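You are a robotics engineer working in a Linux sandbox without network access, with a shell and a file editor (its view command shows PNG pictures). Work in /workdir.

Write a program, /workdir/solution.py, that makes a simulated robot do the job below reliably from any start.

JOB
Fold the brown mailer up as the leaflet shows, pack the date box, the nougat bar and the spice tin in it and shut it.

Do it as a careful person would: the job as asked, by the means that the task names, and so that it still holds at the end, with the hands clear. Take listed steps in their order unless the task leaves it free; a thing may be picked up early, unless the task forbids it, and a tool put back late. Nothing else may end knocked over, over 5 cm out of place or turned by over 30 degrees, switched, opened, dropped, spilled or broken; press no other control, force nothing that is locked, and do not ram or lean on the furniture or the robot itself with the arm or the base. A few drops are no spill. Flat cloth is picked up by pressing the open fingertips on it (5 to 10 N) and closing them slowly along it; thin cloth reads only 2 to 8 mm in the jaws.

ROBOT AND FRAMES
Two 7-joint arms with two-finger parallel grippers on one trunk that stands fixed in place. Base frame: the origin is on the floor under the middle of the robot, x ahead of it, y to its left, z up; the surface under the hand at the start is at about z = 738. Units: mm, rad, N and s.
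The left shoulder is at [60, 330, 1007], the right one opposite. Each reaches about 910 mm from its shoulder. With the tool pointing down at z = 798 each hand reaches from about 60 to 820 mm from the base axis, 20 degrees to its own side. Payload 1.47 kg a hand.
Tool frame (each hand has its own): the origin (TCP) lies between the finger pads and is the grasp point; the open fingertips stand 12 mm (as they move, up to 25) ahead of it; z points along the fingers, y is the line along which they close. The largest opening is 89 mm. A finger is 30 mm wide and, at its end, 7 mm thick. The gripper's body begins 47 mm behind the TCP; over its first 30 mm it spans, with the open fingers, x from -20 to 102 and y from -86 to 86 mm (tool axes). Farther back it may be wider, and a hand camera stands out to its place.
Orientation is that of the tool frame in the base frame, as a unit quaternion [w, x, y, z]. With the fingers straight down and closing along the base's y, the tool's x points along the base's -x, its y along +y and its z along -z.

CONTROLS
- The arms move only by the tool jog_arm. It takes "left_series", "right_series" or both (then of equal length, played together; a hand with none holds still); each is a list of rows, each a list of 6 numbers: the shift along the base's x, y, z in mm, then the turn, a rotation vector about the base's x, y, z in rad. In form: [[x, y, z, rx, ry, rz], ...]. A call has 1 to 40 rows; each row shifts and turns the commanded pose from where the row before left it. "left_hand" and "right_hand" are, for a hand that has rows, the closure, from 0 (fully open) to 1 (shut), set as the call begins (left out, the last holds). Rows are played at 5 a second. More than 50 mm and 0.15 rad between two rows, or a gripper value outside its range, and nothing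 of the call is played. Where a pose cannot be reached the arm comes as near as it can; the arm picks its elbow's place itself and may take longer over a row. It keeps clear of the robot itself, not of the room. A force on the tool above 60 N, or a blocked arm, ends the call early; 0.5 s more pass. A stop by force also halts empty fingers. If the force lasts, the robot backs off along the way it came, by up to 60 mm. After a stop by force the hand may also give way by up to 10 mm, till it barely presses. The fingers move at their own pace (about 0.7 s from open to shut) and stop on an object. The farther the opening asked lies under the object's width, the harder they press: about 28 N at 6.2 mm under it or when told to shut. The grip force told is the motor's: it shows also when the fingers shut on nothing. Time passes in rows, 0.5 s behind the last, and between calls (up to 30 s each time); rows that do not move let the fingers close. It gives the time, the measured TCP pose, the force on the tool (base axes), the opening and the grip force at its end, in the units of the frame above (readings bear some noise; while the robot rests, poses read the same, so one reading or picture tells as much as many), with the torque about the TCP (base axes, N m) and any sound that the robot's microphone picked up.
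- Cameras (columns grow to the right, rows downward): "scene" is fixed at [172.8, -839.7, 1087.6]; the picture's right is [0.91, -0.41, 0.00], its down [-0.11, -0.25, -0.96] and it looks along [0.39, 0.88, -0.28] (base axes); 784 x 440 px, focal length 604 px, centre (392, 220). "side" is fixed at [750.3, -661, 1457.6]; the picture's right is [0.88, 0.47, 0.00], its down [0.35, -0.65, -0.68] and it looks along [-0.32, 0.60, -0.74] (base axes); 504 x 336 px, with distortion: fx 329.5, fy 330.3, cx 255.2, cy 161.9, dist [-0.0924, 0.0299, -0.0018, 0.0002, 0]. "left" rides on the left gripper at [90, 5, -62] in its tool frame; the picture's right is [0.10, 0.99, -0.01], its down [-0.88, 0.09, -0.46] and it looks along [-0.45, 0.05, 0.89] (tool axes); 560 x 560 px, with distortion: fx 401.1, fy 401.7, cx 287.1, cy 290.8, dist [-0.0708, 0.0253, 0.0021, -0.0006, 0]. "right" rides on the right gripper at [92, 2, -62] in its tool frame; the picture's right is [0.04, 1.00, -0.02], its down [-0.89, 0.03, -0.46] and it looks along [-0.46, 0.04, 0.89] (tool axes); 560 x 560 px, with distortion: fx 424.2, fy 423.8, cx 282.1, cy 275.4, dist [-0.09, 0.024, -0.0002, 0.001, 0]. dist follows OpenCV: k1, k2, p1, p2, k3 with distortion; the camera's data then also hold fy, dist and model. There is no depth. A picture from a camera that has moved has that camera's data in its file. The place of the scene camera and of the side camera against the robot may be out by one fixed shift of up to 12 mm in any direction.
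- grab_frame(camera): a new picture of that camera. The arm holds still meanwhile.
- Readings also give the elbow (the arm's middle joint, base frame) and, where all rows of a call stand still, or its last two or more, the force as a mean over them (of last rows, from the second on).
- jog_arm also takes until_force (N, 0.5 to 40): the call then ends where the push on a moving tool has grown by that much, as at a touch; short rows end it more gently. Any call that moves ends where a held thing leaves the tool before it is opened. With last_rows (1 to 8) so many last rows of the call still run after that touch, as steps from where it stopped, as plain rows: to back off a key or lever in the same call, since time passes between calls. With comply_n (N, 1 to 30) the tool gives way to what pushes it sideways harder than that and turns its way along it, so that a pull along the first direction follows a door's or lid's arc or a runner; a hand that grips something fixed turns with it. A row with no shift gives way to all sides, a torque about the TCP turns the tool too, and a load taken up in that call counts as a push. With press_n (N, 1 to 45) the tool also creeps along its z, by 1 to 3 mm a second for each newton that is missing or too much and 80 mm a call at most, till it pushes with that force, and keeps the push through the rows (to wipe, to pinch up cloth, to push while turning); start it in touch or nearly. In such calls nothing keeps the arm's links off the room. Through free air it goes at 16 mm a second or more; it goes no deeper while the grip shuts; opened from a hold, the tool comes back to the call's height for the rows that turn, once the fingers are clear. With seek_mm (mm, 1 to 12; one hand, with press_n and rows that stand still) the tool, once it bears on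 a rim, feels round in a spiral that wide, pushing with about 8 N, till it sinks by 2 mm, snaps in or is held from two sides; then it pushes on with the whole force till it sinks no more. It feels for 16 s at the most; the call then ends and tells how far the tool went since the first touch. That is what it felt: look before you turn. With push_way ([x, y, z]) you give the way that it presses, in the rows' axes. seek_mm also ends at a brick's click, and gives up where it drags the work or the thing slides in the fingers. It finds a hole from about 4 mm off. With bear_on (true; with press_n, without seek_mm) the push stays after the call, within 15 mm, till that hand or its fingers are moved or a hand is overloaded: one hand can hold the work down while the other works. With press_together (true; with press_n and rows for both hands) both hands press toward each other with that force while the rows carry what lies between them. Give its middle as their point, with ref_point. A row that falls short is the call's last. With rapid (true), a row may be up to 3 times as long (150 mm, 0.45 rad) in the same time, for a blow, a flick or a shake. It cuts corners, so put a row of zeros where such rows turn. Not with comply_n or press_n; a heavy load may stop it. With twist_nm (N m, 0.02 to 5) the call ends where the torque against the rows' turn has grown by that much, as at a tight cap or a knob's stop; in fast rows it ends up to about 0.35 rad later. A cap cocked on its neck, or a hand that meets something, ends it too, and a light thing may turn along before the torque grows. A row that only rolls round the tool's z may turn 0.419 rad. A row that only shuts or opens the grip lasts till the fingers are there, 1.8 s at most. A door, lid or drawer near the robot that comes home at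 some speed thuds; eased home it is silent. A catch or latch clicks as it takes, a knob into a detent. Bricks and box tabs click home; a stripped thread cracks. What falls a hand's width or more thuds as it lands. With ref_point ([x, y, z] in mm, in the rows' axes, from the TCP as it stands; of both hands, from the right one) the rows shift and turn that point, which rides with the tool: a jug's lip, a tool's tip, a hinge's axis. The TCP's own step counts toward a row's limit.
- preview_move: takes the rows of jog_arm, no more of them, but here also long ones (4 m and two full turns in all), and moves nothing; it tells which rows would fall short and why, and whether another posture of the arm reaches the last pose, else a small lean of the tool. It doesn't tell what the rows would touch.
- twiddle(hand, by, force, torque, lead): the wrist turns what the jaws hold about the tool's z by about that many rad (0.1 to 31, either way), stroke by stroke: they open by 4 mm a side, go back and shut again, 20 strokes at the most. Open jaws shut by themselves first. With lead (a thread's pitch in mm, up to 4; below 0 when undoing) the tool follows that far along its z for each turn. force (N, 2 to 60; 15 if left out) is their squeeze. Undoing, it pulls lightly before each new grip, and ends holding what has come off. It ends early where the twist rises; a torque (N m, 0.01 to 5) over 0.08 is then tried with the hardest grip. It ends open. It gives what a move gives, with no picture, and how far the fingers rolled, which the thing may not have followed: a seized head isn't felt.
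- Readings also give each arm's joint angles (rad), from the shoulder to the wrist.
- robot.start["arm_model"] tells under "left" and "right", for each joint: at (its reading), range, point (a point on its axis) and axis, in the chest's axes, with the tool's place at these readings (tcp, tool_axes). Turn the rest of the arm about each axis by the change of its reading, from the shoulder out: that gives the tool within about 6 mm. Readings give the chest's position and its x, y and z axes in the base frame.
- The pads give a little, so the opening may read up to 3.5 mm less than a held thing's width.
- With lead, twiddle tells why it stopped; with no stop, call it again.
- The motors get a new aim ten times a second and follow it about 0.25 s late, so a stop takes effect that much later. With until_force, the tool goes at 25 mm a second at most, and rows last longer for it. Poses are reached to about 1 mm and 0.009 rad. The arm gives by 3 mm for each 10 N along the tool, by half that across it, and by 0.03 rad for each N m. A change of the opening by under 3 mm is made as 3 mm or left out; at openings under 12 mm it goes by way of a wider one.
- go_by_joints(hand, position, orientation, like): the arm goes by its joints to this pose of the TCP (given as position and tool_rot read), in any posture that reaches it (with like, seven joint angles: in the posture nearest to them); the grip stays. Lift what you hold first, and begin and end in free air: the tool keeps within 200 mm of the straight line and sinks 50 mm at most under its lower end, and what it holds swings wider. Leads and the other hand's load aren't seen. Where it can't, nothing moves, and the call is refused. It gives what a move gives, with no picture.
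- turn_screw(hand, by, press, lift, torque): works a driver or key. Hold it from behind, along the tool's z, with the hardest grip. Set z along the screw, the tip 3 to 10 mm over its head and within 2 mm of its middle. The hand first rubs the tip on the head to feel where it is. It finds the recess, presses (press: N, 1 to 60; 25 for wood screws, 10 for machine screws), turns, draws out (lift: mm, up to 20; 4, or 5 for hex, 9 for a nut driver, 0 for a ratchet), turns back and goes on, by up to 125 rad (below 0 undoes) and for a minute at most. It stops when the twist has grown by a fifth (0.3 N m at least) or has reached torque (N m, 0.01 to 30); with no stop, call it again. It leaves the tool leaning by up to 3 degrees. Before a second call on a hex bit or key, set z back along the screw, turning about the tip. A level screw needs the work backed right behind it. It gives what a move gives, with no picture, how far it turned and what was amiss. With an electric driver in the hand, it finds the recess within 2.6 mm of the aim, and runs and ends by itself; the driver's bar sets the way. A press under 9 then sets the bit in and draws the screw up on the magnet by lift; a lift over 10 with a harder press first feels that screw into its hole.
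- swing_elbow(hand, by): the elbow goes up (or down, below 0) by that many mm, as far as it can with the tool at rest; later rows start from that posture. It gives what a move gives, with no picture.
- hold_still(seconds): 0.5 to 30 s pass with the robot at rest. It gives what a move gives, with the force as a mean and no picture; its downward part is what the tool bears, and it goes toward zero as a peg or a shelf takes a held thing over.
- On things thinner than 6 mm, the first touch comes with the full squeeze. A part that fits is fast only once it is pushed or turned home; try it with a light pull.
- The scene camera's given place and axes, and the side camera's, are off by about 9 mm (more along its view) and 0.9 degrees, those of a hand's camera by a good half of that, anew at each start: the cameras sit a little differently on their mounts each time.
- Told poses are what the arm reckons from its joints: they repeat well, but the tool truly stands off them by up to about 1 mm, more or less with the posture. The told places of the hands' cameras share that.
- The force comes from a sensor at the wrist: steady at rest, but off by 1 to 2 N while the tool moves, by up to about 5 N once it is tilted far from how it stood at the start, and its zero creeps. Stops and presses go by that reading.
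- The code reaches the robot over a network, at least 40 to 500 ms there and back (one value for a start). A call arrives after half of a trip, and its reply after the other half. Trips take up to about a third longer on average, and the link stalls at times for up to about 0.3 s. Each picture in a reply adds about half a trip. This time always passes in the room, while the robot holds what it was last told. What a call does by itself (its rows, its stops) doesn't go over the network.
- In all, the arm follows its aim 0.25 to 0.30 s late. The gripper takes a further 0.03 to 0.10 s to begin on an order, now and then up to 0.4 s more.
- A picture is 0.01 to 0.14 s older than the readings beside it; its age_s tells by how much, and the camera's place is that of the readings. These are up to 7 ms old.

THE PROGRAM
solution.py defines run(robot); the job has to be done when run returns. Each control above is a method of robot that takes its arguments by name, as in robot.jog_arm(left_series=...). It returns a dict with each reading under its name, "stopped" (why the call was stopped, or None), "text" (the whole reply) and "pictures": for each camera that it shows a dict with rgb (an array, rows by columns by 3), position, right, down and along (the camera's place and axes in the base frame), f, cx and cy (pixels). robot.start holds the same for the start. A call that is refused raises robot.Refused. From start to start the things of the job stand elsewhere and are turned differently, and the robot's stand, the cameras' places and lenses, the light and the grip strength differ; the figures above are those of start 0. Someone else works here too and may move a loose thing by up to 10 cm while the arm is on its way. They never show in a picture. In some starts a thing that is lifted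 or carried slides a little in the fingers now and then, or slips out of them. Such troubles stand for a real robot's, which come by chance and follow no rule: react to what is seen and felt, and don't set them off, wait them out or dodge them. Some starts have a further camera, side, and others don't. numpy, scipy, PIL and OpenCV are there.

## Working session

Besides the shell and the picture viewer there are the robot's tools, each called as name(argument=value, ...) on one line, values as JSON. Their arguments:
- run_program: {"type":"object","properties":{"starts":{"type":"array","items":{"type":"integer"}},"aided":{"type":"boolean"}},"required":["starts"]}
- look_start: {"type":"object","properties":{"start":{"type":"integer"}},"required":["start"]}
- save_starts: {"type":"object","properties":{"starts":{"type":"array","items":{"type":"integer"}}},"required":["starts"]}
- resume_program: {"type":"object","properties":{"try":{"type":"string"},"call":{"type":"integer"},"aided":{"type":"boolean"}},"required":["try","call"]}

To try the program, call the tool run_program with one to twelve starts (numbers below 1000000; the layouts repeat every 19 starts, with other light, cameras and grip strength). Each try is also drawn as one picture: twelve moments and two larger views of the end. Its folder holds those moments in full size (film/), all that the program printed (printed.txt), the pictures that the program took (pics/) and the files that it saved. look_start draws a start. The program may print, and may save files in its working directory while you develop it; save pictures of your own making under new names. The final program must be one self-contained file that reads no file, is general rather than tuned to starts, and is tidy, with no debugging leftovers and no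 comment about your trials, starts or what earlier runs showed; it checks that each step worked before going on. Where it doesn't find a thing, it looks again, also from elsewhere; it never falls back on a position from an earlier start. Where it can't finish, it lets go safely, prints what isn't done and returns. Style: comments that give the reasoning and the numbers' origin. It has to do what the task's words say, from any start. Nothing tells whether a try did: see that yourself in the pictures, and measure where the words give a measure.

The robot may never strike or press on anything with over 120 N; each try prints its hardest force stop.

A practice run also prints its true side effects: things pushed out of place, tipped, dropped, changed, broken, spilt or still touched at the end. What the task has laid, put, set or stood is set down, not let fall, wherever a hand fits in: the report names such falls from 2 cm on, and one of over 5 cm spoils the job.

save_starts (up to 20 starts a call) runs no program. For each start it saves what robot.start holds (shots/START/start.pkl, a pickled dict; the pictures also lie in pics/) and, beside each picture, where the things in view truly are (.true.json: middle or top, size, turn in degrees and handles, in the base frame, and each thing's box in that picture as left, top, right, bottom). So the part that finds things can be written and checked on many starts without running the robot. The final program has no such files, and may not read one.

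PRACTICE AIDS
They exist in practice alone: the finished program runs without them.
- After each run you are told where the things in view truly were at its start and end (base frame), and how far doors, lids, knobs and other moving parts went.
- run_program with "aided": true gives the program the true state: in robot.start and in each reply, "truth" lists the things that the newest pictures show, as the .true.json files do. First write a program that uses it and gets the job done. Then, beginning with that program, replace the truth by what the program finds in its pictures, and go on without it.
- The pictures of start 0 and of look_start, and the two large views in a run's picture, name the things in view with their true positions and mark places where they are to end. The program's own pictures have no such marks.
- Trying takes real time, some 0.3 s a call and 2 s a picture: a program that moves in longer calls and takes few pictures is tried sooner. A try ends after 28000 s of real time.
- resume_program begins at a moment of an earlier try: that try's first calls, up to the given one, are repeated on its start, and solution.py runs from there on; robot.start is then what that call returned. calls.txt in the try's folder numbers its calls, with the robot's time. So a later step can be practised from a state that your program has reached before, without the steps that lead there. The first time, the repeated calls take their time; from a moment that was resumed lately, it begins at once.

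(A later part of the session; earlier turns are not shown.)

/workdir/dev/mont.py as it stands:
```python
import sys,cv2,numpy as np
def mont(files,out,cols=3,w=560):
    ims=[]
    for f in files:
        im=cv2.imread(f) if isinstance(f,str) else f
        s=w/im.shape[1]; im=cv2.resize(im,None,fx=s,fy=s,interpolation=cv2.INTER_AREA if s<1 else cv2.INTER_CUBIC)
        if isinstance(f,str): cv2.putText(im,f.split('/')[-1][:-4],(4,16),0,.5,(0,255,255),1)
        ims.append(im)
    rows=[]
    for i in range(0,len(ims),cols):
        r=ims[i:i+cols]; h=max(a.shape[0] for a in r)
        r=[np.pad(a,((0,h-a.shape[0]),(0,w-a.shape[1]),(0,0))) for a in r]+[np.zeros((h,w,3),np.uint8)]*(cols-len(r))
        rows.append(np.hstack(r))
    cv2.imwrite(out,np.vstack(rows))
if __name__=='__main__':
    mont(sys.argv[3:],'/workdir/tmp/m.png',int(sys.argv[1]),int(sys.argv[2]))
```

View /workdir/tmp/m.png

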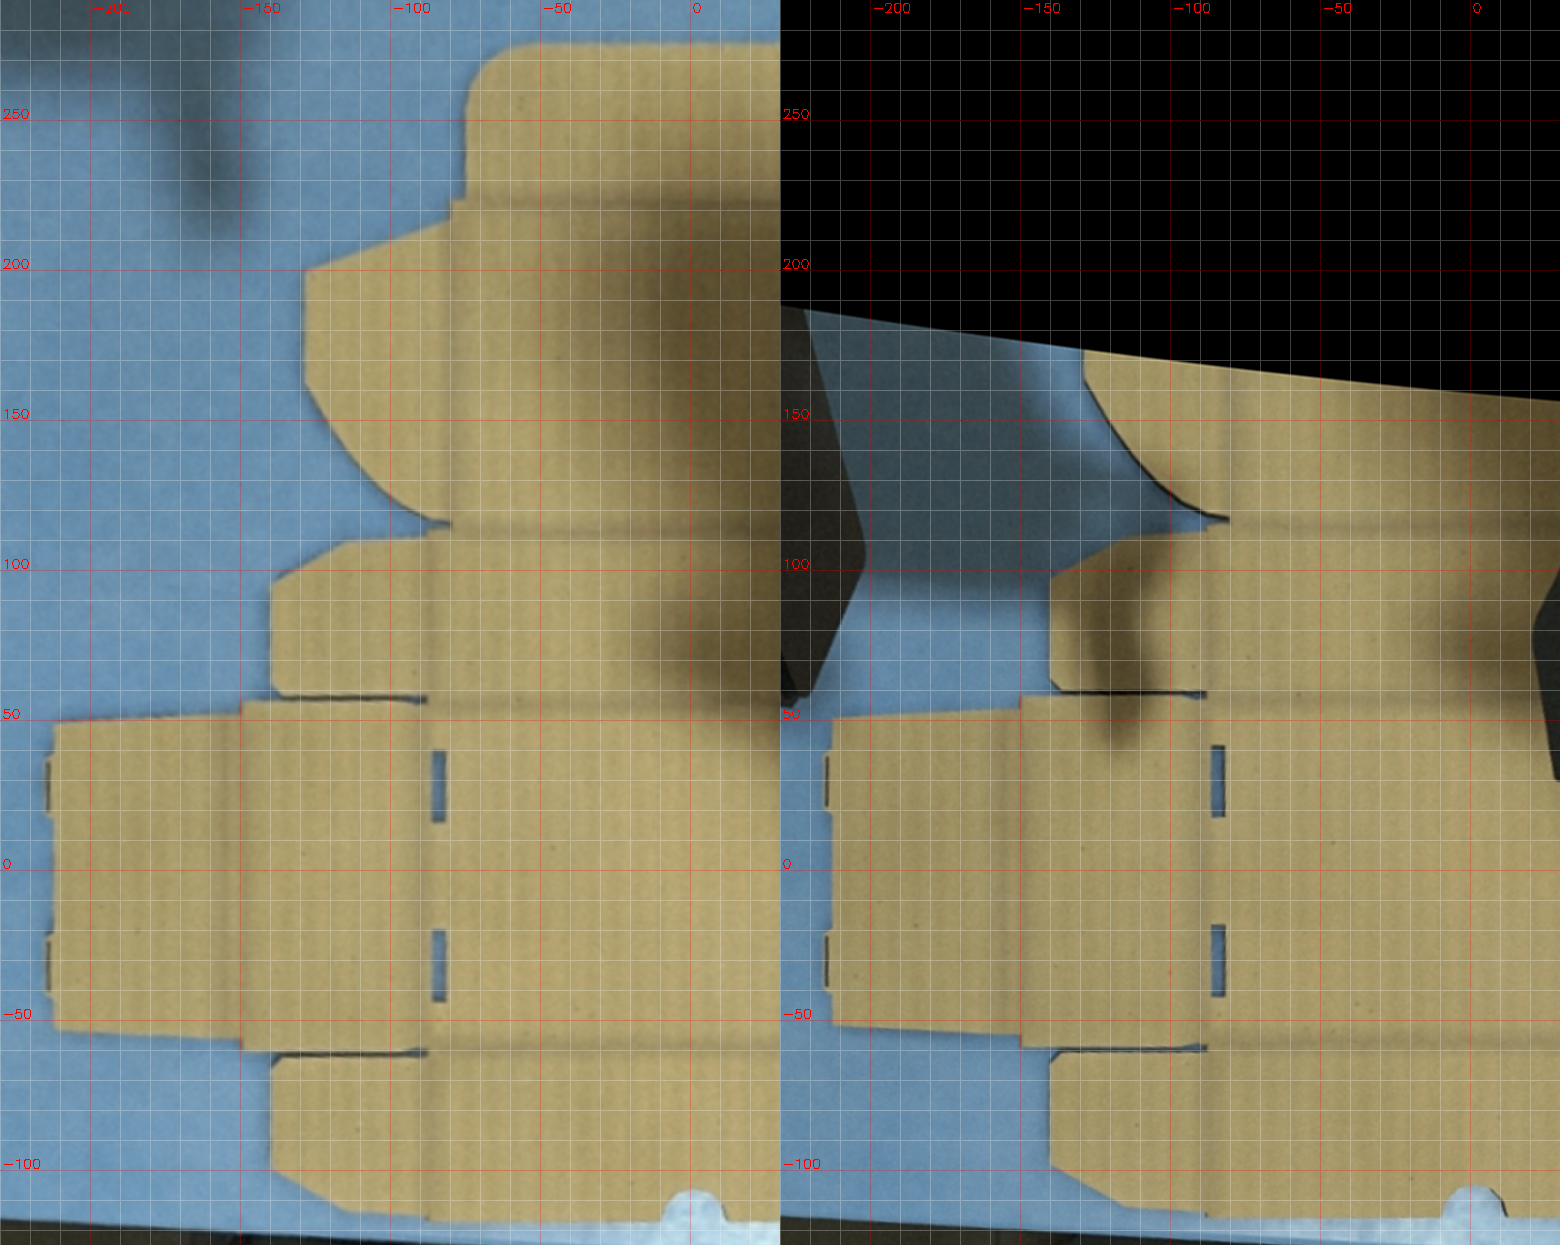

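View /workdir/tmp/m2.png

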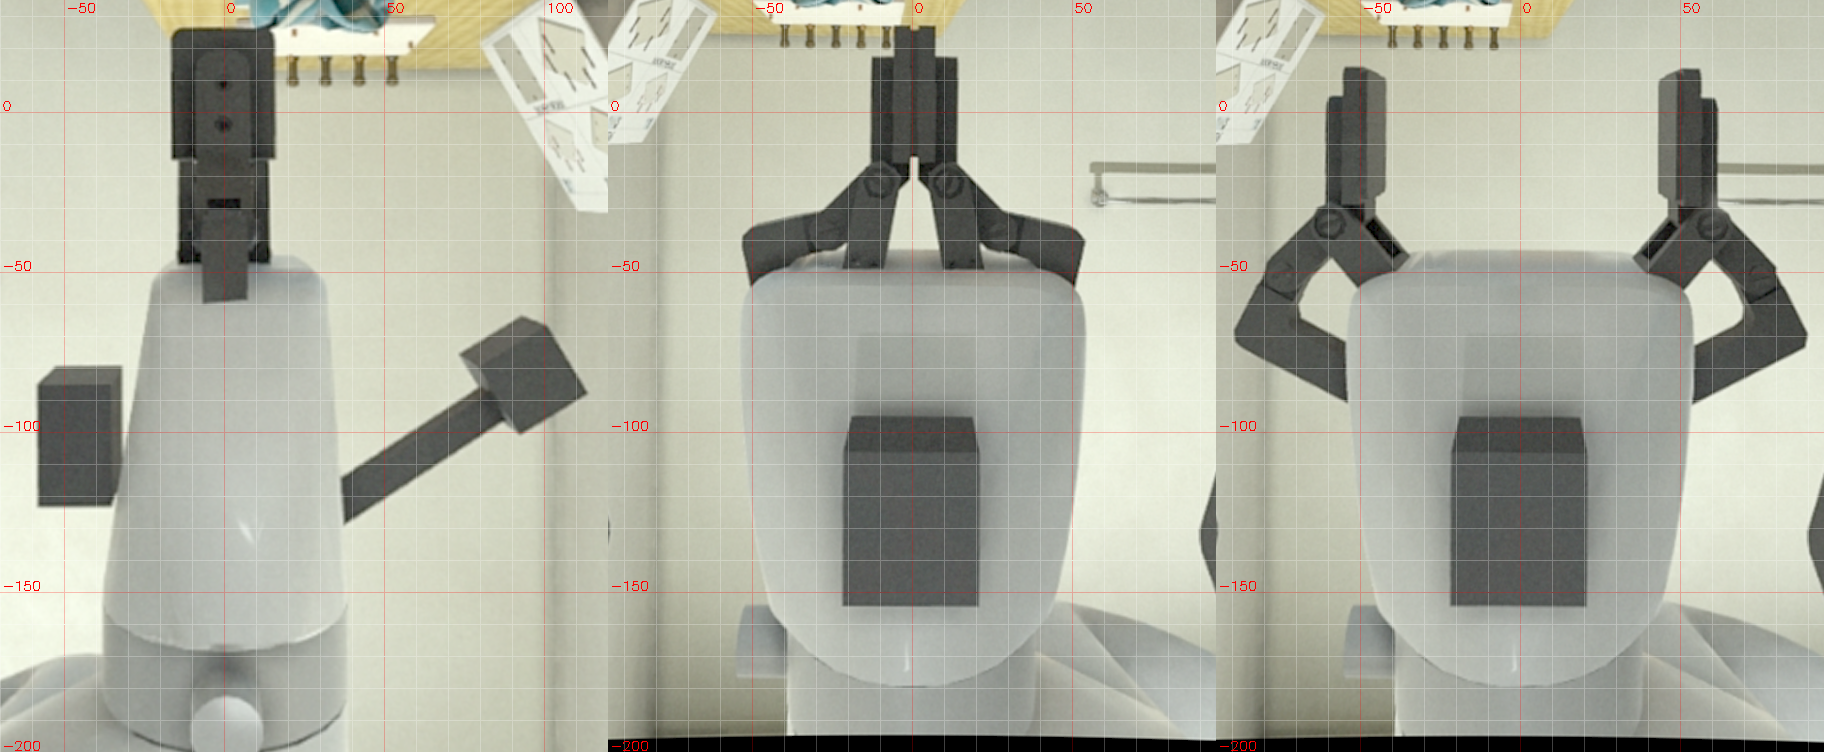

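```bash
cd /workdir
cat > dev/xlib.py <<'E'
import numpy as np, pickle
from scipy.spatial.transform import Rotation as Rot
def qmat(q): return Rot.from_quat([q[1],q[2],q[3],q[0]]).as_matrix()
def rx(a): return Rot.from_euler('x',a,degrees=True).as_matrix()
def ry(a): return Rot.from_euler('y',a,degrees=True).as_matrix()
def rz(a): return Rot.from_euler('z',a,degrees=True).as_matrix()
def down(cam): return rz(cam)@np.diag([1.,-1,-1])
def tipz(w):
    y=w/2+26-35; return 59.1+np.sqrt(55**2-y*y)+61-150
class X:
    def __init__(s,robot):
        s.robot=robot; s.r=robot.start; s.sync(); s.pics=[]; s.o=np.zeros(3); s.M=np.eye(3); s.tip={'left':np.array([0,0,24.4]),'right':np.array([0,0,24.4])}
    def sync(s):
        s.cmd={h:(np.array(s.r[h+'_position']),qmat(s.r[h+'_tool_rot'])) for h in ('left','right')}
    def frame(s,o,yaw): s.o=np.array(o,float); s.M=rz(yaw)
    def tipM(s,h): return s.M.T@(s.r[h+'_position']+qmat(s.r[h+'_tool_rot'])@s.tip[h]-s.o)
    def cmdM(s,h): return s.M.T@(s.cmd[h][0]+s.cmd[h][1]@s.tip[h]-s.o)
    def FM(s,h): return s.M.T@np.array(s.r[h+'_wrist_force'])
    def say(s,tag=''):
        ex=[l for l in s.r['text'].split('\n') if not l.startswith(('left_','right_','chest','time_s')) and 'joints allow' not in l]
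        f=lambda v:'['+' '.join('%.1f'%a for a in v)+']'
        print('%s t%.0f'%(tag,s.r['time_s']),*[h[0].upper()+f(s.tipM(h))+'F'+f(s.FM(h))+'w%.1f'%s.r[h+'_gripper_width'] for h in ('left','right')],s.r['stopped'] or '',ex or '')
    def go(s,tag='',step=30,turn=.14,left=None,right=None,**kw):
        paths={h:([p] if isinstance(p,tuple) else p) for h,p in (('left',left),('right',right)) if p is not None}
        rows={h:[] for h in paths}
        for i in range(len(next(iter(paths.values())))):
            D={}; n=1
            for h in paths:
                p,R=paths[h][i]; R=s.M@R; p=s.o+s.M@np.array(p,float)-R@s.tip[h]
                d=p-s.cmd[h][0]; w=Rot.from_matrix(R@s.cmd[h][1].T).as_rotvec(); s.cmd[h]=(p,R)
                D[h]=np.r_[d,w]; n=max(n,int(np.ceil(max(np.linalg.norm(d)/step,np.linalg.norm(w)/turn))))
            for h in paths: rows[h]+=[(D[h]/n).tolist()]*n
        N=len(rows[h])
        for k in range(0,N,40):
            s.r=s.robot.jog_arm(**{h+'_series':rows[h][k:k+40] for h in rows},**kw)
            if s.r['stopped'] or 'out of reach' in s.r['text']:
                for h in rows: s.cmd[h]=(np.array(s.r[h+'_position']),qmat(s.r[h+'_tool_rot']))
                break
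        s.say(tag); return s.r
    def look(s,*cams):
        T={}
        for c in cams or ('side',):
            r=s.robot.grab_frame(camera=c); s.pics.append((c,r['pictures'][c],{k:v for k,v in s.r.items() if k!='pictures'},r.get('truth')))
            for t in r.get('truth',[]): T[t['name']]=t
        ab=lambda n:''.join(w[0] for w in n.split()[2:]).upper()
        print('   angles',' '.join('%s=%.0f'%(ab(n),t['now']) for n,t in sorted(T.items()) if 'now' in t), [(t['centre'],t['yaw'],t['tilt']) for n,t in T.items() if n=='brown mailer'])
        return T
E
cat > tmp/e.py <<'E'
def run(robot):
    x=X(robot); x.frame([475.8,-28,748.8],-83.6)
    D=down(-90); RR=ry(25)@D
    x.go('up',left=([-230,0,120],D),right=([50,0,120],RR),left_hand=1,right_hand=1)
    x.go('dn',left=([-230,0,12],D),right=([50,0,20],RR))
    x.go('touchL',left=([-230,0,-10],D),step=1.5,until_force=3)
    x.r=robot.jog_arm(left_series=[[0]*6]*3); x.say('still')
    for i in range(3): x.r=robot.jog_arm(left_series=[[0,0,-1,0,0,0]]+[[0]*6]*2); x.say('-1')
    for i in range(7): x.r=robot.jog_arm(left_series=[[0,0,1,0,0,0]]+[[0]*6]*2); x.say('+1')
    x.sync()
    x.go('touchR',right=([50,0,-10],RR),step=1.5,until_force=10)
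    x.r=robot.jog_arm(right_series=[[0]*6]*3); x.say('still')
    x.r=robot.jog_arm(right_series=[[0,0,-2,0,0,0]]+[[0]*6]*2); x.say('-2')
    # front wall edge, left hand with its narrow side
    x.go('a',left=[([-230,0,40],D),([-65,-140,40],D),([-65,-140,0.7],D)])
    x.go('edge',left=([-65,-120,0.7],D),step=1,until_force=3)
    y0=x.tipM('left')[1]
    x.go('push',left=([-65,y0+.5,0.7],D))
    for a in (3,6,10,15,20,30,40,50,60,70,80,90):
        t=np.radians(a); x.go('arc%d'%a,left=([-65,y0+.5+59*(1-np.cos(t))-1.5*np.sin(t),0.7+59*np.sin(min(t,.8))],D),step=3)
        if a in (10,30,60,90): x.look('scene')
    x.go('back',left=([-65,-160,60],D)); x.look('scene','side')
    robot.hold_still(seconds=10); x.look('scene')
E
cat dev/xlib.py tmp/e.py > solution.py
```

```text
(no output)
```

run_program(starts=[18], aided=true)

```text
start 18: the program ran to its end; ended at 69 s after 41 calls; force stops 0; side effects: parcel is still touched; picture: runs/003_start18/film.png
truly, at the start (base frame, mm): brown mailer middle [476.0, -28.0, 750.0], turned -84.0 degrees; date box middle [698.0, 354.0, 758.0], turned -34.0 degrees; brown mailer inside top [480.0, -28.0, 752.0], turned -84.0 degrees; nougat bar middle [491.0, -304.0, 757.0], turned -77.0 degrees; spice tin middle [816.0, -224.0, 757.0], turned -133.0 degrees; brown mailer left inner wall middle [456.0, 155.0, 750.0], turned to 0.0 degrees (shut 90.0, open 0.0); brown mailer left wall top middle [460.0, 123.0, 750.0], turned to 0.0 degrees (shut 90.0, open 0.0); brown mailer left outer wall middle [463.0, 91.0, 750.0], turned to -0.0 degrees (shut 90.0, open 0.0); brown mailer left front ear middle [380.0, 74.0, 750.0], turned to -0.0 degrees (shut 90.0, open 0.0); brown mailer right front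 ear middle [405.0, -149.0, 750.0], turned to -0.0 degrees (shut 90.0, open 0.0); brown mailer right inner wall middle [497.0, -211.0, 750.0], turned to 0.0 degrees (shut 90.0, open 0.0); brown mailer right wall top middle [493.0, -179.0, 750.0], turned to 0.0 degrees (shut 90.0, open 0.0); brown mailer right outer wall middle [490.0, -147.0, 750.0], turned to -0.0 degrees (shut 90.0, open 0.0); brown mailer left back ear middle [548.0, 93.0, 750.0], turned to 0.0 degrees (shut 90.0, open 0.0); brown mailer front wall middle [392.0, -37.0, 750.0], turned to 0.0 degrees (shut 90.0, open 0.0); brown mailer right back ear middle [573.0, -130.0, 750.0], turned to 0.0 degrees (shut 90.0, open 0.0)
truly, at the end (base frame, mm): brown mailer middle [481.0, -28.0, 750.0], turned -86.0 degrees; date box middle [698.0, 354.0, 758.0], turned -34.0 degrees; brown mailer inside top [485.0, -28.0, 752.0], turned -86.0 degrees; nougat bar middle [491.0, -304.0, 757.0], turned -77.0 degrees; spice tin middle [816.0, -224.0, 757.0], turned -133.0 degrees; brown mailer right outer wall middle [490.0, -148.0, 750.0], turned to 0.0 degrees (shut 90.0, open 0.0); brown mailer right wall top middle [492.0, -180.0, 750.0], turned to -0.0 degrees (shut 90.0, open 0.0); brown mailer right front ear middle [405.0, -147.0, 750.0], turned to 0.0 degrees (shut 90.0, open 0.0); brown mailer right back ear middle [573.0, -134.0, 750.0], turned to 0.0 degrees (shut 90.0, open 0.0); brown mailer front wall middle [396.0, -35.0, 750.0], turned to 0.0 degrees (shut 90.0, open 0.0); brown mailer back wall middle [566.0, -22.0, 750.0], turned to -0.0 degrees (shut 90.0, open 0.0); brown mailer right inner wall middle [495.0, -212.0, 750.0], turned to -0.0 degrees (shut 90.0, open 0.0); brown mailer left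 front ear middle [389.0, 77.0, 750.0], turned to 0.0 degrees (shut 90.0, open 0.0); brown mailer right lid wing middle [658.0, -116.0, 750.0], turned to 0.0 degrees (shut 90.0, open 0.0); brown mailer left outer wall middle [472.0, 91.0, 750.0], turned to -0.0 degrees (shut 90.0, open 0.0); brown mailer lid middle [650.0, -16.0, 750.0], turned to 0.0 degrees (shut 90.0, open 0.0)
truly, parts that move: brown mailer left inner wall turns from 90 (shut) to 0 (open) degrees: 0 at the start, 0 to 0 on the way, -0 at the end; brown mailer left wall top turns from 90 (shut) to 0 (open) degrees: 0 at the start, 0 to 0 on the way, 0 at the end; brown mailer left outer wall turns from 90 (shut) to 0 (open) degrees: -0 at the start, -0 to -0 on the way, -0 at the end; brown mailer left front ear turns from 90 (shut) to 0 (open) degrees: -0 at the start, -0 to -0 on the way, 0 at the end; brown mailer right front ear turns from 90 (shut) to 0 (open) degrees: -0 at the start, -0 to -0 on the way, 0 at the end; brown mailer right inner wall turns from 90 (shut) to 0 (open) degrees: 0 at the start, 0 to 0 on the way, -0 at the end; brown mailer right wall top turns from 90 (shut) to 0 (open) degrees: 0 at the start, 0 to 0 on the way, -0 at the end; brown mailer right outer wall turns from 90 (shut) to 0 (open) degrees: -0 at the start, -0 to -0 on the way, 0 at the end
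rce on the tool changed by as much as was asked; the commanded pose now lies on the row's line, as far along as the tool got ["stopped in row 17 (right hand): the force on the tool changed by as much as was asked; the commanded pose now lies on the row's line, as far along as the tool got"]
still t27 L[-229.7 0.3 3.9]F[0.4 -0.0 0.2]w0.0 R[50.0 0.2 4.4]F[-0.3 0.7 3.0]w0.0  
-2 t28 L[-229.6 0.3 4.0]F[0.2 -0.2 0.4]w0.0 R[49.9 0.3 3.9]F[0.9 -0.6 6.7]w0.0  
a t32 L[-65.8 -140.0 0.0]F[-0.1 -0.2 0.3]w0.0 R[49.8 0.5 3.9]F[0.6 -0.4 6.5]w0.0  
edge t37 L[-65.7 -122.0 0.2]F[-0.7 -1.4 0.5]w0.0 R[50.3 1.3 4.0]F[1.2 1.0 6.1]w0.0  
push t38 L[-65.5 -122.7 0.7]F[0.1 -0.0 0.2]w0.0 R[50.2 1.2 4.0]F[1.1 0.9 6.2]w0.0  
arc3 t39 L[-65.6 -122.9 4.0]F[0.2 -0.2 0.2]w0.0 R[50.2 1.2 4.0]F[1.1 0.8 6.2]w0.0  
arc6 t40 L[-65.7 -122.9 5.9]F[-0.0 -0.2 0.3]w0.0 R[50.1 1.2 4.0]F[1.0 0.7 6.2]w0.0  
arc10 t41 L[-64.8 -121.9 10.3]F[-0.1 0.0 0.2]w0.0 R[50.1 1.2 4.0]F[1.1 0.8 6.2]w0.0  
   angles BW=-0 FW=0 LFE=0 LOW=0 LWT=-0 RBE=0 RFE=0 RIW=-0 RLW=0 ROW=0 RWT=-0 [([481.0, -28.0, 750.0], -86.0, 0)]
arc15 t42 L[-65.2 -120.9 15.9]F[-0.1 -0.1 0.2]w0.0 R[50.1 1.2 4.0]F[1.0 0.7 6.2]w0.0  
arc20 t44 L[-65.6 -119.7 20.3]F[0.1 -0.2 0.1]w0.0 R[50.1 1.1 4.0]F[0.9 0.7 6.2]w0.0  
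arc30 t45 L[-65.2 -115.4 29.4]F[0.2 -0.0 0.2]w0.0 R[50.1 1.1 4.0]F[0.8 0.9 6.1]w0.0  
   angles BW=-0 FW=0 LFE=0 LOW=0 LWT=-0 RBE=0 RFE=0 RIW=-0 RLW=0 ROW=0 RWT=-0 [([481.0, -28.0, 750.0], -86.0, 0)]
arc40 t47 L[-65.8 -109.9 38.3]F[-0.1 0.1 0.1]w0.0 R[50.1 1.1 4.0]F[0.8 0.7 6.2]w0.0  
arc50 t48 L[-65.5 -103.3 42.8]F[0.0 -0.5 0.4]w0.0 R[50.1 1.1 4.0]F[0.8 0.9 6.0]w0.0  
arc60 t50 L[-66.1 -95.2 42.8]F[0.0 0.1 0.2]w0.0 R[50.1 1.1 4.0]F[0.9 0.9 6.1]w0.0  
   angles BW=-0 FW=0 LFE=0 LIW=-0 LOW=0 LWT=-0 RBE=0 RFE=0 RIW=-0 ROW=0 RWT=-0 [([481.0, -28.0, 750.0], -86.0, 0)]
arc70 t52 L[-65.8 -85.8 43.1]F[0.3 -0.3 0.3]w0.0 R[50.1 1.1 4.0]F[0.8 0.7 6.0]w0.0  
arc80 t53 L[-66.1 -75.4 43.0]F[0.3 -0.1 0.3]w0.0 R[50.0 1.1 4.0]F[0.6 0.9 6.0]w0.0  
arc90 t55 L[-66.1 -65.3 43.1]F[0.3 -0.3 0.4]w0.0 R[50.0 1.1 4.0]F[0.9 0.6 6.1]w0.0  
   angles BW=-0 FW=0 LFE=0 LIW=-0 LOW=-0 LWT=0 RBE=0 RFE=0 RIW=-0 ROW=0 RWT=-0 [([481.0, -28.0, 750.0], -86.0, 0)]
back t57 L[-66.2 -161.9 59.7]F[0.4 -0.0 0.3]w0.0 R[50.0 1.1 4.0]F[0.7 1.2 5.9]w0.0  
   angles BW=-0 FW=0 LFE=0 LOW=0 L=0 RBE=0 RFE=0 RIW=-0 RLW=0 ROW=0 RWT=-0 [([481.0, -28.0, 750.0], -86.0, 0)]
   angles BW=-0 FW=0 LFE=0 LOW=-0 L=0 RBE=0 RFE=0 RIW=-0 RLW=0 ROW=0 RWT=-0 [([481.0, -28.0, 750.0], -86.0, 0)]
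```

```bash
cd /workdir; head -17 runs/003_start18/printed.txt | cut -c1-130
```

```text
up t2 L[-229.9 0.1 120.0]F[0.2 -0.2 0.4]w0.0 R[50.3 -1.1 119.8]F[-0.4 0.3 -0.2]w0.0  
dn t4 L[-230.0 0.1 12.0]F[0.4 -0.2 0.0]w0.0 R[49.9 -0.5 20.3]F[-0.1 -0.1 0.2]w0.0  
touchL t7 L[-229.9 0.0 -0.2]F[0.0 0.0 0.4]w0.0 R[50.1 -0.3 20.3]F[0.1 -0.0 0.2]w0.0 stopped in row 10 (left hand): the force on th
still t8 L[-229.9 0.1 -0.2]F[0.2 -0.0 0.4]w0.0 R[50.1 -0.4 20.3]F[0.1 0.1 0.1]w0.0  
-1 t9 L[-229.8 0.1 -0.2]F[-0.4 -1.2 3.2]w0.0 R[50.0 -0.4 20.4]F[0.1 0.1 0.2]w0.0  
-1 t11 L[-229.8 0.1 -0.2]F[-0.9 -2.5 6.1]w0.0 R[50.1 -0.4 20.4]F[0.0 0.1 0.2]w0.0  
-1 t12 L[-229.8 0.1 -0.2]F[-1.5 -3.5 9.0]w0.0 R[50.1 -0.5 20.4]F[0.1 -0.0 0.2]w0.0  
+1 t13 L[-229.8 0.1 -0.2]F[-0.9 -2.5 6.3]w0.0 R[50.1 -0.5 20.4]F[0.1 -0.0 0.1]w0.0  
+1 t15 L[-229.8 0.1 -0.2]F[-0.4 -1.2 3.3]w0.0 R[50.0 -0.4 20.4]F[0.1 0.1 0.1]w0.0  
+1 t16 L[-229.8 0.1 -0.2]F[0.2 -0.1 0.3]w0.0 R[50.0 -0.4 20.3]F[0.1 0.1 0.1]w0.0  
+1 t18 L[-229.6 0.2 0.7]F[-0.0 -0.2 0.3]w0.0 R[50.0 -0.4 20.3]F[0.2 0.1 0.1]w0.0  
+1 t19 L[-229.5 0.3 1.8]F[0.4 -0.1 0.0]w0.0 R[50.0 -0.4 20.3]F[0.1 0.2 0.1]w0.0  
+1 t20 L[-229.4 0.1 2.8]F[0.3 -0.0 -0.1]w0.0 R[50.0 -0.4 20.3]F[0.2 0.1 0.0]w0.0  
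+1 t22 L[-229.6 0.3 3.9]F[0.3 -0.2 0.1]w0.0 R[50.0 -0.3 20.3]F[0.2 0.1 0.1]w0.0  
touchR t26 L[-229.6 0.3 3.9]F[0.3 -0.3 0.2]w0.0 R[48.9 0.9 4.5]F[0.5 -0.1 2.6]w0.0 stopped in row 17 (right hand): the force on th
still t27 L[-229.7 0.3 3.9]F[0.4 -0.0 0.2]w0.0 R[50.0 0.2 4.4]F[-0.3 0.7 3.0]w0.0  
-2 t28 L[-229.6 0.3 4.0]F[0.2 -0.2 0.4]w0.0 R[49.9 0.3 3.9]F[0.9 -0.6 6.7]w0.0  
```

```bash
cd /workdir
python3 - <<'E'
s=open('dev/xlib.py').read()
s=s.replace("def qmat(q)","_LOG=open('log.txt','w',buffering=1)\n_print=print\ndef print(*a): _print(*a,file=_LOG)\ndef qmat(q)",1)
s=s.replace("""s.r['stopped'] or '',ex or '')""","""' | '.join(e[:110] for e in ex))""")
open('dev/xlib.py','w').write(s)
E
cat > tmp/e.py <<'E'
def run(robot):
    x=X(robot); x.frame([475.8,-28,748.6],-83.6)
    D=down(-90); RR=ry(30)@down(0); x.tip['right']=np.array([15,0,tipz(60)])
    x.go('up',left=([-35,-135,60],D),right=([10,10,60],RR),left_hand=1,right_hand=1-60/88.7,step=45)
    x.go('dn',left=([-35,-122,0.8],D),right=([10,10,8],RR))
    x.go('touchR',right=([10,10,-10],RR),step=1.5,until_force=5)
    z=x.tipM('right')[2]
    x.go('press',right=([10,10,z-6],RR))
    x.go('edge',left=([-35,-110,0.8],D),step=1,until_force=3)
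    y0=x.tipM('left')[1]
    x.go('push',left=([-35,y0+1,0.8],D))
    for a in (3,6,10,20,30,45,60,75,90):
        t=np.radians(a); x.go('arc%d'%a,left=([-35,y0+1+59*(1-np.cos(t))-1.5*np.sin(t),0.8+59*np.sin(min(t,.8))],D),step=4)
        if a in (10,30,60,90): x.look('scene')
    x.go('back',left=([-35,-140,60],D),step=10); x.look('scene')
    robot.hold_still(seconds=5); x.look('scene')
E
sed -i "s/x=X(robot);/x=X(robot); x.tip['left']=np.array([-15,0,24.4]);/" tmp/e.py
cat dev/xlib.py tmp/e.py > solution.py
```

```text
(no output)
```

run_program(starts=[18], aided=true)

```text
start 18: the program ran to its end; ended at 51 s after 25 calls; force stops 0; side effects: none; picture: runs/004_start18/film.png
truly, at the start (base frame, mm): brown mailer middle [476.0, -28.0, 750.0], turned -84.0 degrees; date box middle [698.0, 354.0, 758.0], turned -34.0 degrees; brown mailer inside top [480.0, -28.0, 752.0], turned -84.0 degrees; nougat bar middle [491.0, -304.0, 757.0], turned -77.0 degrees; spice tin middle [816.0, -224.0, 757.0], turned -133.0 degrees; brown mailer left inner wall middle [456.0, 155.0, 750.0], turned to 0.0 degrees (shut 90.0, open 0.0); brown mailer left wall top middle [460.0, 123.0, 750.0], turned to 0.0 degrees (shut 90.0, open 0.0); brown mailer left outer wall middle [463.0, 91.0, 750.0], turned to -0.0 degrees (shut 90.0, open 0.0); brown mailer left front ear middle [380.0, 74.0, 750.0], turned to -0.0 degrees (shut 90.0, open 0.0); brown mailer right front ear middle [405.0, -149.0, 750.0], turned to -0.0 degrees (shut 90.0, open 0.0); brown mailer right inner wall middle [497.0, -211.0, 750.0], turned to 0.0 degrees (shut 90.0, open 0.0); brown mailer right wall top middle [493.0, -179.0, 750.0], turned to 0.0 degrees (shut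 90.0, open 0.0); brown mailer right outer wall middle [490.0, -147.0, 750.0], turned to -0.0 degrees (shut 90.0, open 0.0); brown mailer left back ear middle [548.0, 93.0, 750.0], turned to 0.0 degrees (shut 90.0, open 0.0); brown mailer front wall middle [392.0, -37.0, 750.0], turned to 0.0 degrees (shut 90.0, open 0.0); brown mailer right back ear middle [573.0, -130.0, 750.0], turned to 0.0 degrees (shut 90.0, open 0.0)
truly, at the end (base frame, mm): brown mailer middle [476.0, -28.0, 750.0], turned -84.0 degrees; date box middle [698.0, 354.0, 758.0], turned -34.0 degrees; brown mailer inside top [480.0, -28.0, 752.0], turned -84.0 degrees; nougat bar middle [491.0, -304.0, 757.0], turned -77.0 degrees; spice tin middle [816.0, -224.0, 757.0], turned -133.0 degrees; brown mailer front wall middle [392.0, -37.0, 750.0], turned to 0.0 degrees (shut 90.0, open 0.0); brown mailer left front ear middle [380.0, 74.0, 750.0], turned to -0.0 degrees (shut 90.0, open 0.0); brown mailer right outer wall middle [490.0, -147.0, 750.0], turned to -0.0 degrees (shut 90.0, open 0.0); brown mailer right front ear middle [405.0, -149.0, 750.0], turned to -0.0 degrees (shut 90.0, open 0.0); brown mailer right wall top middle [493.0, -179.0, 750.0], turned to 0.0 degrees (shut 90.0, open 0.0); brown mailer back wall middle [562.0, -19.0, 750.0], turned to -0.0 degrees (shut 90.0, open 0.0); brown mailer right back ear middle [573.0, -130.0, 750.0], turned to 0.0 degrees (shut 90.0, open 0.0); brown mailer right inner wall middle [497.0, -211.0, 750.0], turned to 0.0 degrees (shut 90.0, open 0.0); brown mailer left outer wall middle [463.0, 91.0, 750.0], turned to -0.0 degrees (shut 90.0, open 0.0); brown mailer left wall top middle [460.0, 123.0, 750.0], turned to 0.0 degrees (shut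 90.0, open 0.0); brown mailer left inner wall middle [456.0, 155.0, 750.0], turned to 0.0 degrees (shut 90.0, open 0.0)
truly, parts that move: brown mailer left inner wall turns from 90 (shut) to 0 (open) degrees: 0 at the start, 0 to 0 on the way, 0 at the end; brown mailer left wall top turns from 90 (shut) to 0 (open) degrees: 0 at the start, 0 to 0 on the way, 0 at the end; brown mailer left outer wall turns from 90 (shut) to 0 (open) degrees: -0 at the start, -0 to -0 on the way, -0 at the end; brown mailer left front ear turns from 90 (shut) to 0 (open) degrees: -0 at the start, -0 to -0 on the way, -0 at the end; brown mailer right front ear turns from 90 (shut) to 0 (open) degrees: -0 at the start, -0 to -0 on the way, -0 at the end; brown mailer right inner wall turns from 90 (shut) to 0 (open) degrees: 0 at the start, 0 to 0 on the way, 0 at the end; brown mailer right wall top turns from 90 (shut) to 0 (open) degrees: 0 at the start, 0 to 0 on the way, 0 at the end; brown mailer right outer wall turns from 90 (shut) to 0 (open) degrees: -0 at the start, -0 to -0 on the way, -0 at the end
```

```bash
cd /workdir; cat $(ls -d runs/* | tail -1)/log.txt | cut -c1-200
```

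```text
up t3 L[-76.4 -105.8 108.5]F[0.1 -0.3 0.2]w0.0 R[56.1 -20.3 119.6]F[-0.2 -0.1 0.1]w60.0 right hand out of reach, approached as far as the arm can: row 10 (row 10: joint 7 at its end (1 is at the sho
dn t4 L[-67.1 -108.9 87.0]F[0.1 -0.6 0.1]w0.0 R[56.5 -20.4 119.5]F[-0.1 -0.2 0.0]w60.0 right hand out of reach, approached as far as the arm can: row 1 (row 1: joint 7 at its end (1 is at the shoul
touchR t6 L[-67.4 -108.9 87.0]F[0.1 -0.2 0.2]w0.0 R[54.0 -21.3 116.4]F[-0.1 -0.2 0.2]w60.0 right hand out of reach, approached as far as the arm can: row 4 (row 4: joint 2, 7 at its end (1 is at the s
press t7 L[-67.4 -108.9 87.0]F[0.2 -0.1 0.3]w0.0 R[52.9 -21.3 116.7]F[-0.2 -0.1 0.0]w60.0 right hand out of reach, approached as far as the arm can: row 1 (row 1: joint 2, 7 at its end (1 is at the sh
edge t28 L[-40.5 -112.0 3.8]F[0.1 0.1 0.3]w0.0 R[52.9 -21.4 116.7]F[-0.2 0.1 -0.2]w60.0 
push t29 L[-40.3 -113.1 3.8]F[0.2 0.1 0.1]w0.0 R[52.9 -21.4 116.7]F[-0.1 0.1 -0.2]w60.0 
arc3 t30 L[-40.4 -113.2 7.0]F[0.2 -0.1 0.1]w0.0 R[52.9 -21.3 116.7]F[-0.1 0.1 -0.2]w60.0 
arc6 t30 L[-40.4 -113.3 10.0]F[0.1 -0.0 0.0]w0.0 R[52.9 -21.4 116.7]F[-0.1 0.2 -0.3]w60.0 
arc10 t32 L[-39.6 -112.4 14.3]F[0.0 0.0 0.1]w0.0 R[52.9 -21.4 116.7]F[-0.2 0.2 -0.2]w60.0 
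   angles BW=-0 FW=0 LFE=-0 LIW=0 LOW=-0 LWT=0 RBE=0 RFE=-0 RIW=0 ROW=-0 RWT=0 [([476.0, -28.0, 750.0], -84.0, 0)]
arc20 t33 L[-40.3 -109.9 23.5]F[0.1 0.1 0.3]w0.0 R[52.9 -21.4 116.7]F[-0.1 0.2 -0.2]w60.0 
arc30 t35 L[-40.3 -105.3 32.9]F[-0.0 -0.1 0.0]w0.0 R[52.9 -21.4 116.7]F[-0.2 0.1 -0.2]w60.0 
   angles BW=-0 FW=0 LFE=-0 LIW=0 LOW=-0 LWT=0 RBE=0 RFE=-0 RIW=0 ROW=-0 RWT=0 [([476.0, -28.0, 750.0], -84.0, 0)]
arc45 t37 L[-40.5 -96.4 45.3]F[-0.0 -0.4 0.3]w0.0 R[52.9 -21.4 116.7]F[-0.1 0.1 -0.2]w60.0 
arc60 t38 L[-40.5 -84.5 45.7]F[-0.0 -0.4 0.1]w0.0 R[52.9 -21.4 116.7]F[-0.2 0.2 -0.2]w60.0 
   angles BW=-0 FW=0 LFE=-0 LIW=0 LOW=-0 LWT=0 RBE=0 RFE=-0 RIW=0 ROW=-0 RWT=0 [([476.0, -28.0, 750.0], -84.0, 0)]
arc75 t40 L[-40.4 -70.5 46.1]F[0.1 -0.1 0.3]w0.0 R[52.9 -21.4 116.7]F[-0.1 0.2 -0.2]w60.0 
arc90 t41 L[-40.2 -54.9 46.1]F[0.2 -0.2 0.3]w0.0 R[52.9 -21.3 116.7]F[-0.1 0.2 -0.3]w60.0 
   angles BW=-0 FW=0 LBE=0 LFE=-0 LIW=0 LOW=-0 LWT=0 RBE=0 RFE=-0 ROW=-0 RWT=0 [([476.0, -28.0, 750.0], -84.0, 0)]
back t44 L[-39.9 -142.1 63.0]F[0.2 0.1 0.2]w0.0 R[52.9 -21.5 116.7]F[-0.3 0.2 -0.2]w60.0 
   angles BW=-0 FW=0 LFE=-0 LIW=0 LOW=-0 LWT=0 RBE=0 RFE=-0 RIW=0 ROW=-0 RWT=0 [([476.0, -28.0, 750.0], -84.0, 0)]
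   angles BW=-0 FW=0 LFE=-0 LIW=0 LOW=-0 LWT=0 RBE=0 RFE=-0 RIW=0 ROW=-0 RWT=0 [([476.0, -28.0, 750.0], -84.0, 0)]
```

```bash
cd /workdir
cat > dev/xlib.py <<'E'
import numpy as np, pickle
from scipy.spatial.transform import Rotation as Rot
_LOG=open('log.txt','w',buffering=1)
_print=print
def print(*a): _print(*a,file=_LOG)
def qmat(q): return Rot.from_quat([q[1],q[2],q[3],q[0]]).as_matrix()
def rz(a): return Rot.from_euler('z',a,degrees=True).as_matrix()
def tipz(w):
    y=w/2+26-35; return 59.1+np.sqrt(55**2-y*y)+61-150
def P(x,y,z,psi,lx=0,ly=0,t=(0,0,24.4)): return np.array([x,y,z,psi,lx,ly,*t],float)
def tool(p):
    R=Rot.from_rotvec([-p[5],p[4],0],degrees=True).as_matrix()@rz(p[3])@np.diag([1.,-1,-1])
    return p[:3]-R@p[6:9],R
class X:
    def __init__(s,robot,o,yaw):
        s.robot=robot; s.r=robot.start; s.pics=[]; s.frame(o,yaw)
    def frame(s,o,yaw):
        s.o=np.array(o,float); s.M=rz(yaw); s.cmd={h:s.meas(h,(0,0,24.4)) for h in ('left','right')}
    def meas(s,h,t=None):
        t=s.cmd[h][6:9] if t is None else np.array(t)
        R=s.M.T@qmat(s.r[h+'_tool_rot']); p=s.M.T@(s.r[h+'_position']-s.o)+R@t
        u=-R[:,2]; n=np.hypot(u[0],u[1]); l=np.degrees(np.arctan2(n,u[2]))*u[:2]/max(n,1e-9)
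        Q=Rot.from_rotvec([-l[1],l[0],0],degrees=True).as_matrix().T@R; psi=np.degrees(np.arctan2(Q[1,0],Q[0,0]))
        j=np.degrees(s.r[h+'_joint angles'][6]); g=50+j if h=='left' else 130-j
        return P(*p,g+(psi-g+180)%360-180,*l,t)
    def FM(s,h): return s.M.T@np.array(s.r[h+'_wrist_force'])
    def say(s,tag=''):
        ex=[l for l in s.r['text'].split('\n') if not l.startswith(('left_','right_','chest','time_s')) and 'joints allow' not in l]
        f=lambda v:'['+' '.join('%.1f'%a for a in v)+']'
        print('%s t%.0f'%(tag,s.r['time_s']),*[h[0].upper()+f(s.meas(h)[:3])+'F'+f(s.FM(h))+'w%.1f'%s.r[h+'_gripper_width'] for h in ('left','right')],' | '.join(e[:170].replace('the force on the tool changed by as much as was asked; the commanded pose now lies on the row\'s line, as far along as the tool got','touch').replace('out of reach, approached as far as the arm can','OOR') for e in ex))
    def go(s,tag='',step=30,turn=8,left=None,right=None,**kw):
        paths={h:([p] if isinstance(p,np.ndarray) else p) for h,p in (('left',left),('right',right)) if p is not None}
        rows={h:[] for h in paths}
        for i in range(len(next(iter(paths.values())))):
            n=1
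            for h in paths:
                a,b=s.cmd[h],paths[h][i]; w=abs(b[3]-a[3])+np.linalg.norm(b[4:6]-a[4:6])
                n=max(n,int(np.ceil(max(np.linalg.norm(tool(b)[0]-tool(a)[0])/step,w/turn))))
            for h in paths:
                a,b=s.cmd[h],paths[h][i]; T=[tool(a+(b-a)*k/n) for k in range(n+1)]; s.cmd[h]=b
                for (p0,R0),(p1,R1) in zip(T,T[1:]): rows[h].append(np.r_[s.M@(p1-p0),s.M@Rot.from_matrix(R1@R0.T).as_rotvec()].tolist())
        for k in range(0,len(rows[h]),40):
            s.r=s.robot.jog_arm(**{h+'_series':rows[h][k:k+40] for h in rows},**kw)
            if s.r['stopped'] or 'out of reach' in s.r['text']:
                for h in rows: s.cmd[h]=s.meas(h)
                if 'out of reach' in s.r['text']: s.say(tag); raise SystemError('reach')
                break
        s.say(tag); return s.r
    def grip(s,h,w): return s.go('grip',**{h:s.cmd[h],h+'_hand':float(np.clip(1-w/88.7,0,1))})
    def rel(s,h,dx=0,dy=0,dz=0): return s.cmd[h]+np.r_[dx,dy,dz,np.zeros(6)]
    def look(s,*cams):
        T={}
        for c in cams or ('scene',):
            r=s.robot.grab_frame(camera=c); s.pics.append((c,r['pictures'][c],{k:v for k,v in s.r.items() if k!='pictures'},r.get('truth')))
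            for t in r.get('truth',[]): T[t['name']]=t
        ab=lambda n:''.join(w[0] for w in n.split()[2:]).upper()
        print('   angles',' '.join('%s=%.0f'%(ab(n),t['now']) for n,t in sorted(T.items()) if 'now' in t), [(t['centre'],t['yaw'],t['tilt']) for n,t in T.items() if n=='brown mailer'])
        return T
E
cat > tmp/e.py <<'E'
def run(robot):
    x=X(robot,[475.8,-28,748.6],-83.6)
    L=lambda a,b,c:P(a,b,c,-90,t=(-15,0,24.4)); R=lambda a,b,c:P(a,b,c,0,35,0,t=(15,0,tipz(60)))
    x.go('turn',right=P(200,0,200,0),left=L(-100,-135,150),left_hand=1,right_hand=1-60/88.7)
    x.go('up',left=L(-35,-135,40),right=R(20,10,40))
    x.go('dn',left=L(-35,-122,0.8),right=R(20,10,8))
    x.go('touchR',right=R(20,10,-10),step=1.5,until_force=5)
    x.go('press',right=x.rel('right',dz=-6))
    x.go('edge',left=L(-35,-110,0.8),step=1,until_force=3)
    y0=x.meas('left')[1]
    x.go('push',left=L(-35,y0+1,0.8))
    for a in (3,6,10,20,30,45,60,75,90):
        t=np.radians(a); x.go('arc%d'%a,left=L(-35,y0+1+59*(1-np.cos(t))-1.5*np.sin(t),0.8+59*np.sin(min(t,.8))),step=4)
        if a in (10,30,60,90): x.look('scene')
    x.go('back',left=L(-35,-140,60),step=10); x.look('scene')
    robot.hold_still(seconds=5); x.look('scene')
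E
cat dev/xlib.py tmp/e.py > solution.py
cat > dev/lg <<'E'
#!/bin/bash
cd /workdir; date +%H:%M; d=$(ls -d runs/* | tail -1); echo $d; cat $d/log.txt | cut -c1-${1:-230}
E
chmod +x dev/lg
```

```text
(no output)
```

run_program(starts=[18], aided=true)

```text
start 18: the program ran to its end; ended at 40 s after 24 calls; force stops 0; side effects: parcel is still touched; picture: runs/005_start18/film.png
truly, at the start (base frame, mm): brown mailer middle [476.0, -28.0, 750.0], turned -84.0 degrees; date box middle [698.0, 354.0, 758.0], turned -34.0 degrees; brown mailer inside top [480.0, -28.0, 752.0], turned -84.0 degrees; nougat bar middle [491.0, -304.0, 757.0], turned -77.0 degrees; spice tin middle [816.0, -224.0, 757.0], turned -133.0 degrees; brown mailer left inner wall middle [456.0, 155.0, 750.0], turned to 0.0 degrees (shut 90.0, open 0.0); brown mailer left wall top middle [460.0, 123.0, 750.0], turned to 0.0 degrees (shut 90.0, open 0.0); brown mailer left outer wall middle [463.0, 91.0, 750.0], turned to -0.0 degrees (shut 90.0, open 0.0); brown mailer left front ear middle [380.0, 74.0, 750.0], turned to -0.0 degrees (shut 90.0, open 0.0); brown mailer right front ear middle [405.0, -149.0, 750.0], turned to -0.0 degrees (shut 90.0, open 0.0); brown mailer right inner wall middle [497.0, -211.0, 750.0], turned to 0.0 degrees (shut 90.0, open 0.0); brown mailer right wall top middle [493.0, -179.0, 750.0], turned to 0.0 degrees (shut 90.0, open 0.0); brown mailer right outer wall middle [490.0, -147.0, 750.0], turned to -0.0 degrees (shut 90.0, open 0.0); brown mailer left back ear middle [548.0, 93.0, 750.0], turned to 0.0 degrees (shut 90.0, open 0.0); brown mailer front wall middle [392.0, -37.0, 750.0], turned to 0.0 degrees (shut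 90.0, open 0.0); brown mailer right back ear middle [573.0, -130.0, 750.0], turned to 0.0 degrees (shut 90.0, open 0.0)
truly, at the end (base frame, mm): brown mailer middle [479.0, -27.0, 750.0], turned -84.0 degrees; date box middle [698.0, 354.0, 758.0], turned -34.0 degrees; brown mailer inside top [483.0, -27.0, 752.0], turned -84.0 degrees; nougat bar middle [491.0, -304.0, 757.0], turned -77.0 degrees; spice tin middle [816.0, -224.0, 757.0], turned -133.0 degrees; brown mailer back wall middle [564.0, -18.0, 750.0], turned to -0.0 degrees (shut 90.0, open 0.0); brown mailer front wall middle [394.0, -36.0, 750.0], turned to 0.3 degrees (shut 90.0, open 0.0); brown mailer right outer wall middle [491.0, -147.0, 750.0], turned to 0.0 degrees (shut 90.0, open 0.0); brown mailer right back ear middle [574.0, -130.0, 750.0], turned to 0.0 degrees (shut 90.0, open 0.0); brown mailer right front ear middle [407.0, -148.0, 750.0], turned to 0.0 degrees (shut 90.0, open 0.0); brown mailer right wall top middle [495.0, -179.0, 750.0], turned to -0.0 degrees (shut 90.0, open 0.0); brown mailer left front ear middle [383.0, 76.0, 750.0], turned to 0.0 degrees (shut 90.0, open 0.0); brown mailer left outer wall middle [466.0, 92.0, 750.0], turned to 0.0 degrees (shut 90.0, open 0.0); brown mailer left back ear middle [551.0, 93.0, 750.0], turned to 0.0 degrees (shut 90.0, open 0.0); brown mailer lid middle [647.0, -10.0, 750.0], turned to 0.0 degrees (shut 90.0, open 0.0); brown mailer right inner wall middle [498.0, -211.0, 750.0], turned to -0.0 degrees (shut 90.0, open 0.0)
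truly, parts that move: brown mailer left inner wall turns from 90 (shut) to 0 (open) degrees: 0 at the start, 0 to 0 on the way, 0 at the end; brown mailer left wall top turns from 90 (shut) to 0 (open) degrees: 0 at the start, 0 to 0 on the way, -0 at the end; brown mailer left outer wall turns from 90 (shut) to 0 (open) degrees: -0 at the start, -0 to -0 on the way, 0 at the end; brown mailer left front ear turns from 90 (shut) to 0 (open) degrees: -0 at the start, -0 to -0 on the way, 0 at the end; brown mailer right front ear turns from 90 (shut) to 0 (open) degrees: -0 at the start, -0 to -0 on the way, 0 at the end; brown mailer right inner wall turns from 90 (shut) to 0 (open) degrees: 0 at the start, 0 to 0 on the way, -0 at the end; brown mailer right wall top turns from 90 (shut) to 0 (open) degrees: 0 at the start, 0 to 0 on the way, -0 at the end; brown mailer right outer wall turns from 90 (shut) to 0 (open) degrees: -0 at the start, -0 to -0 on the way, 0 at the end
```

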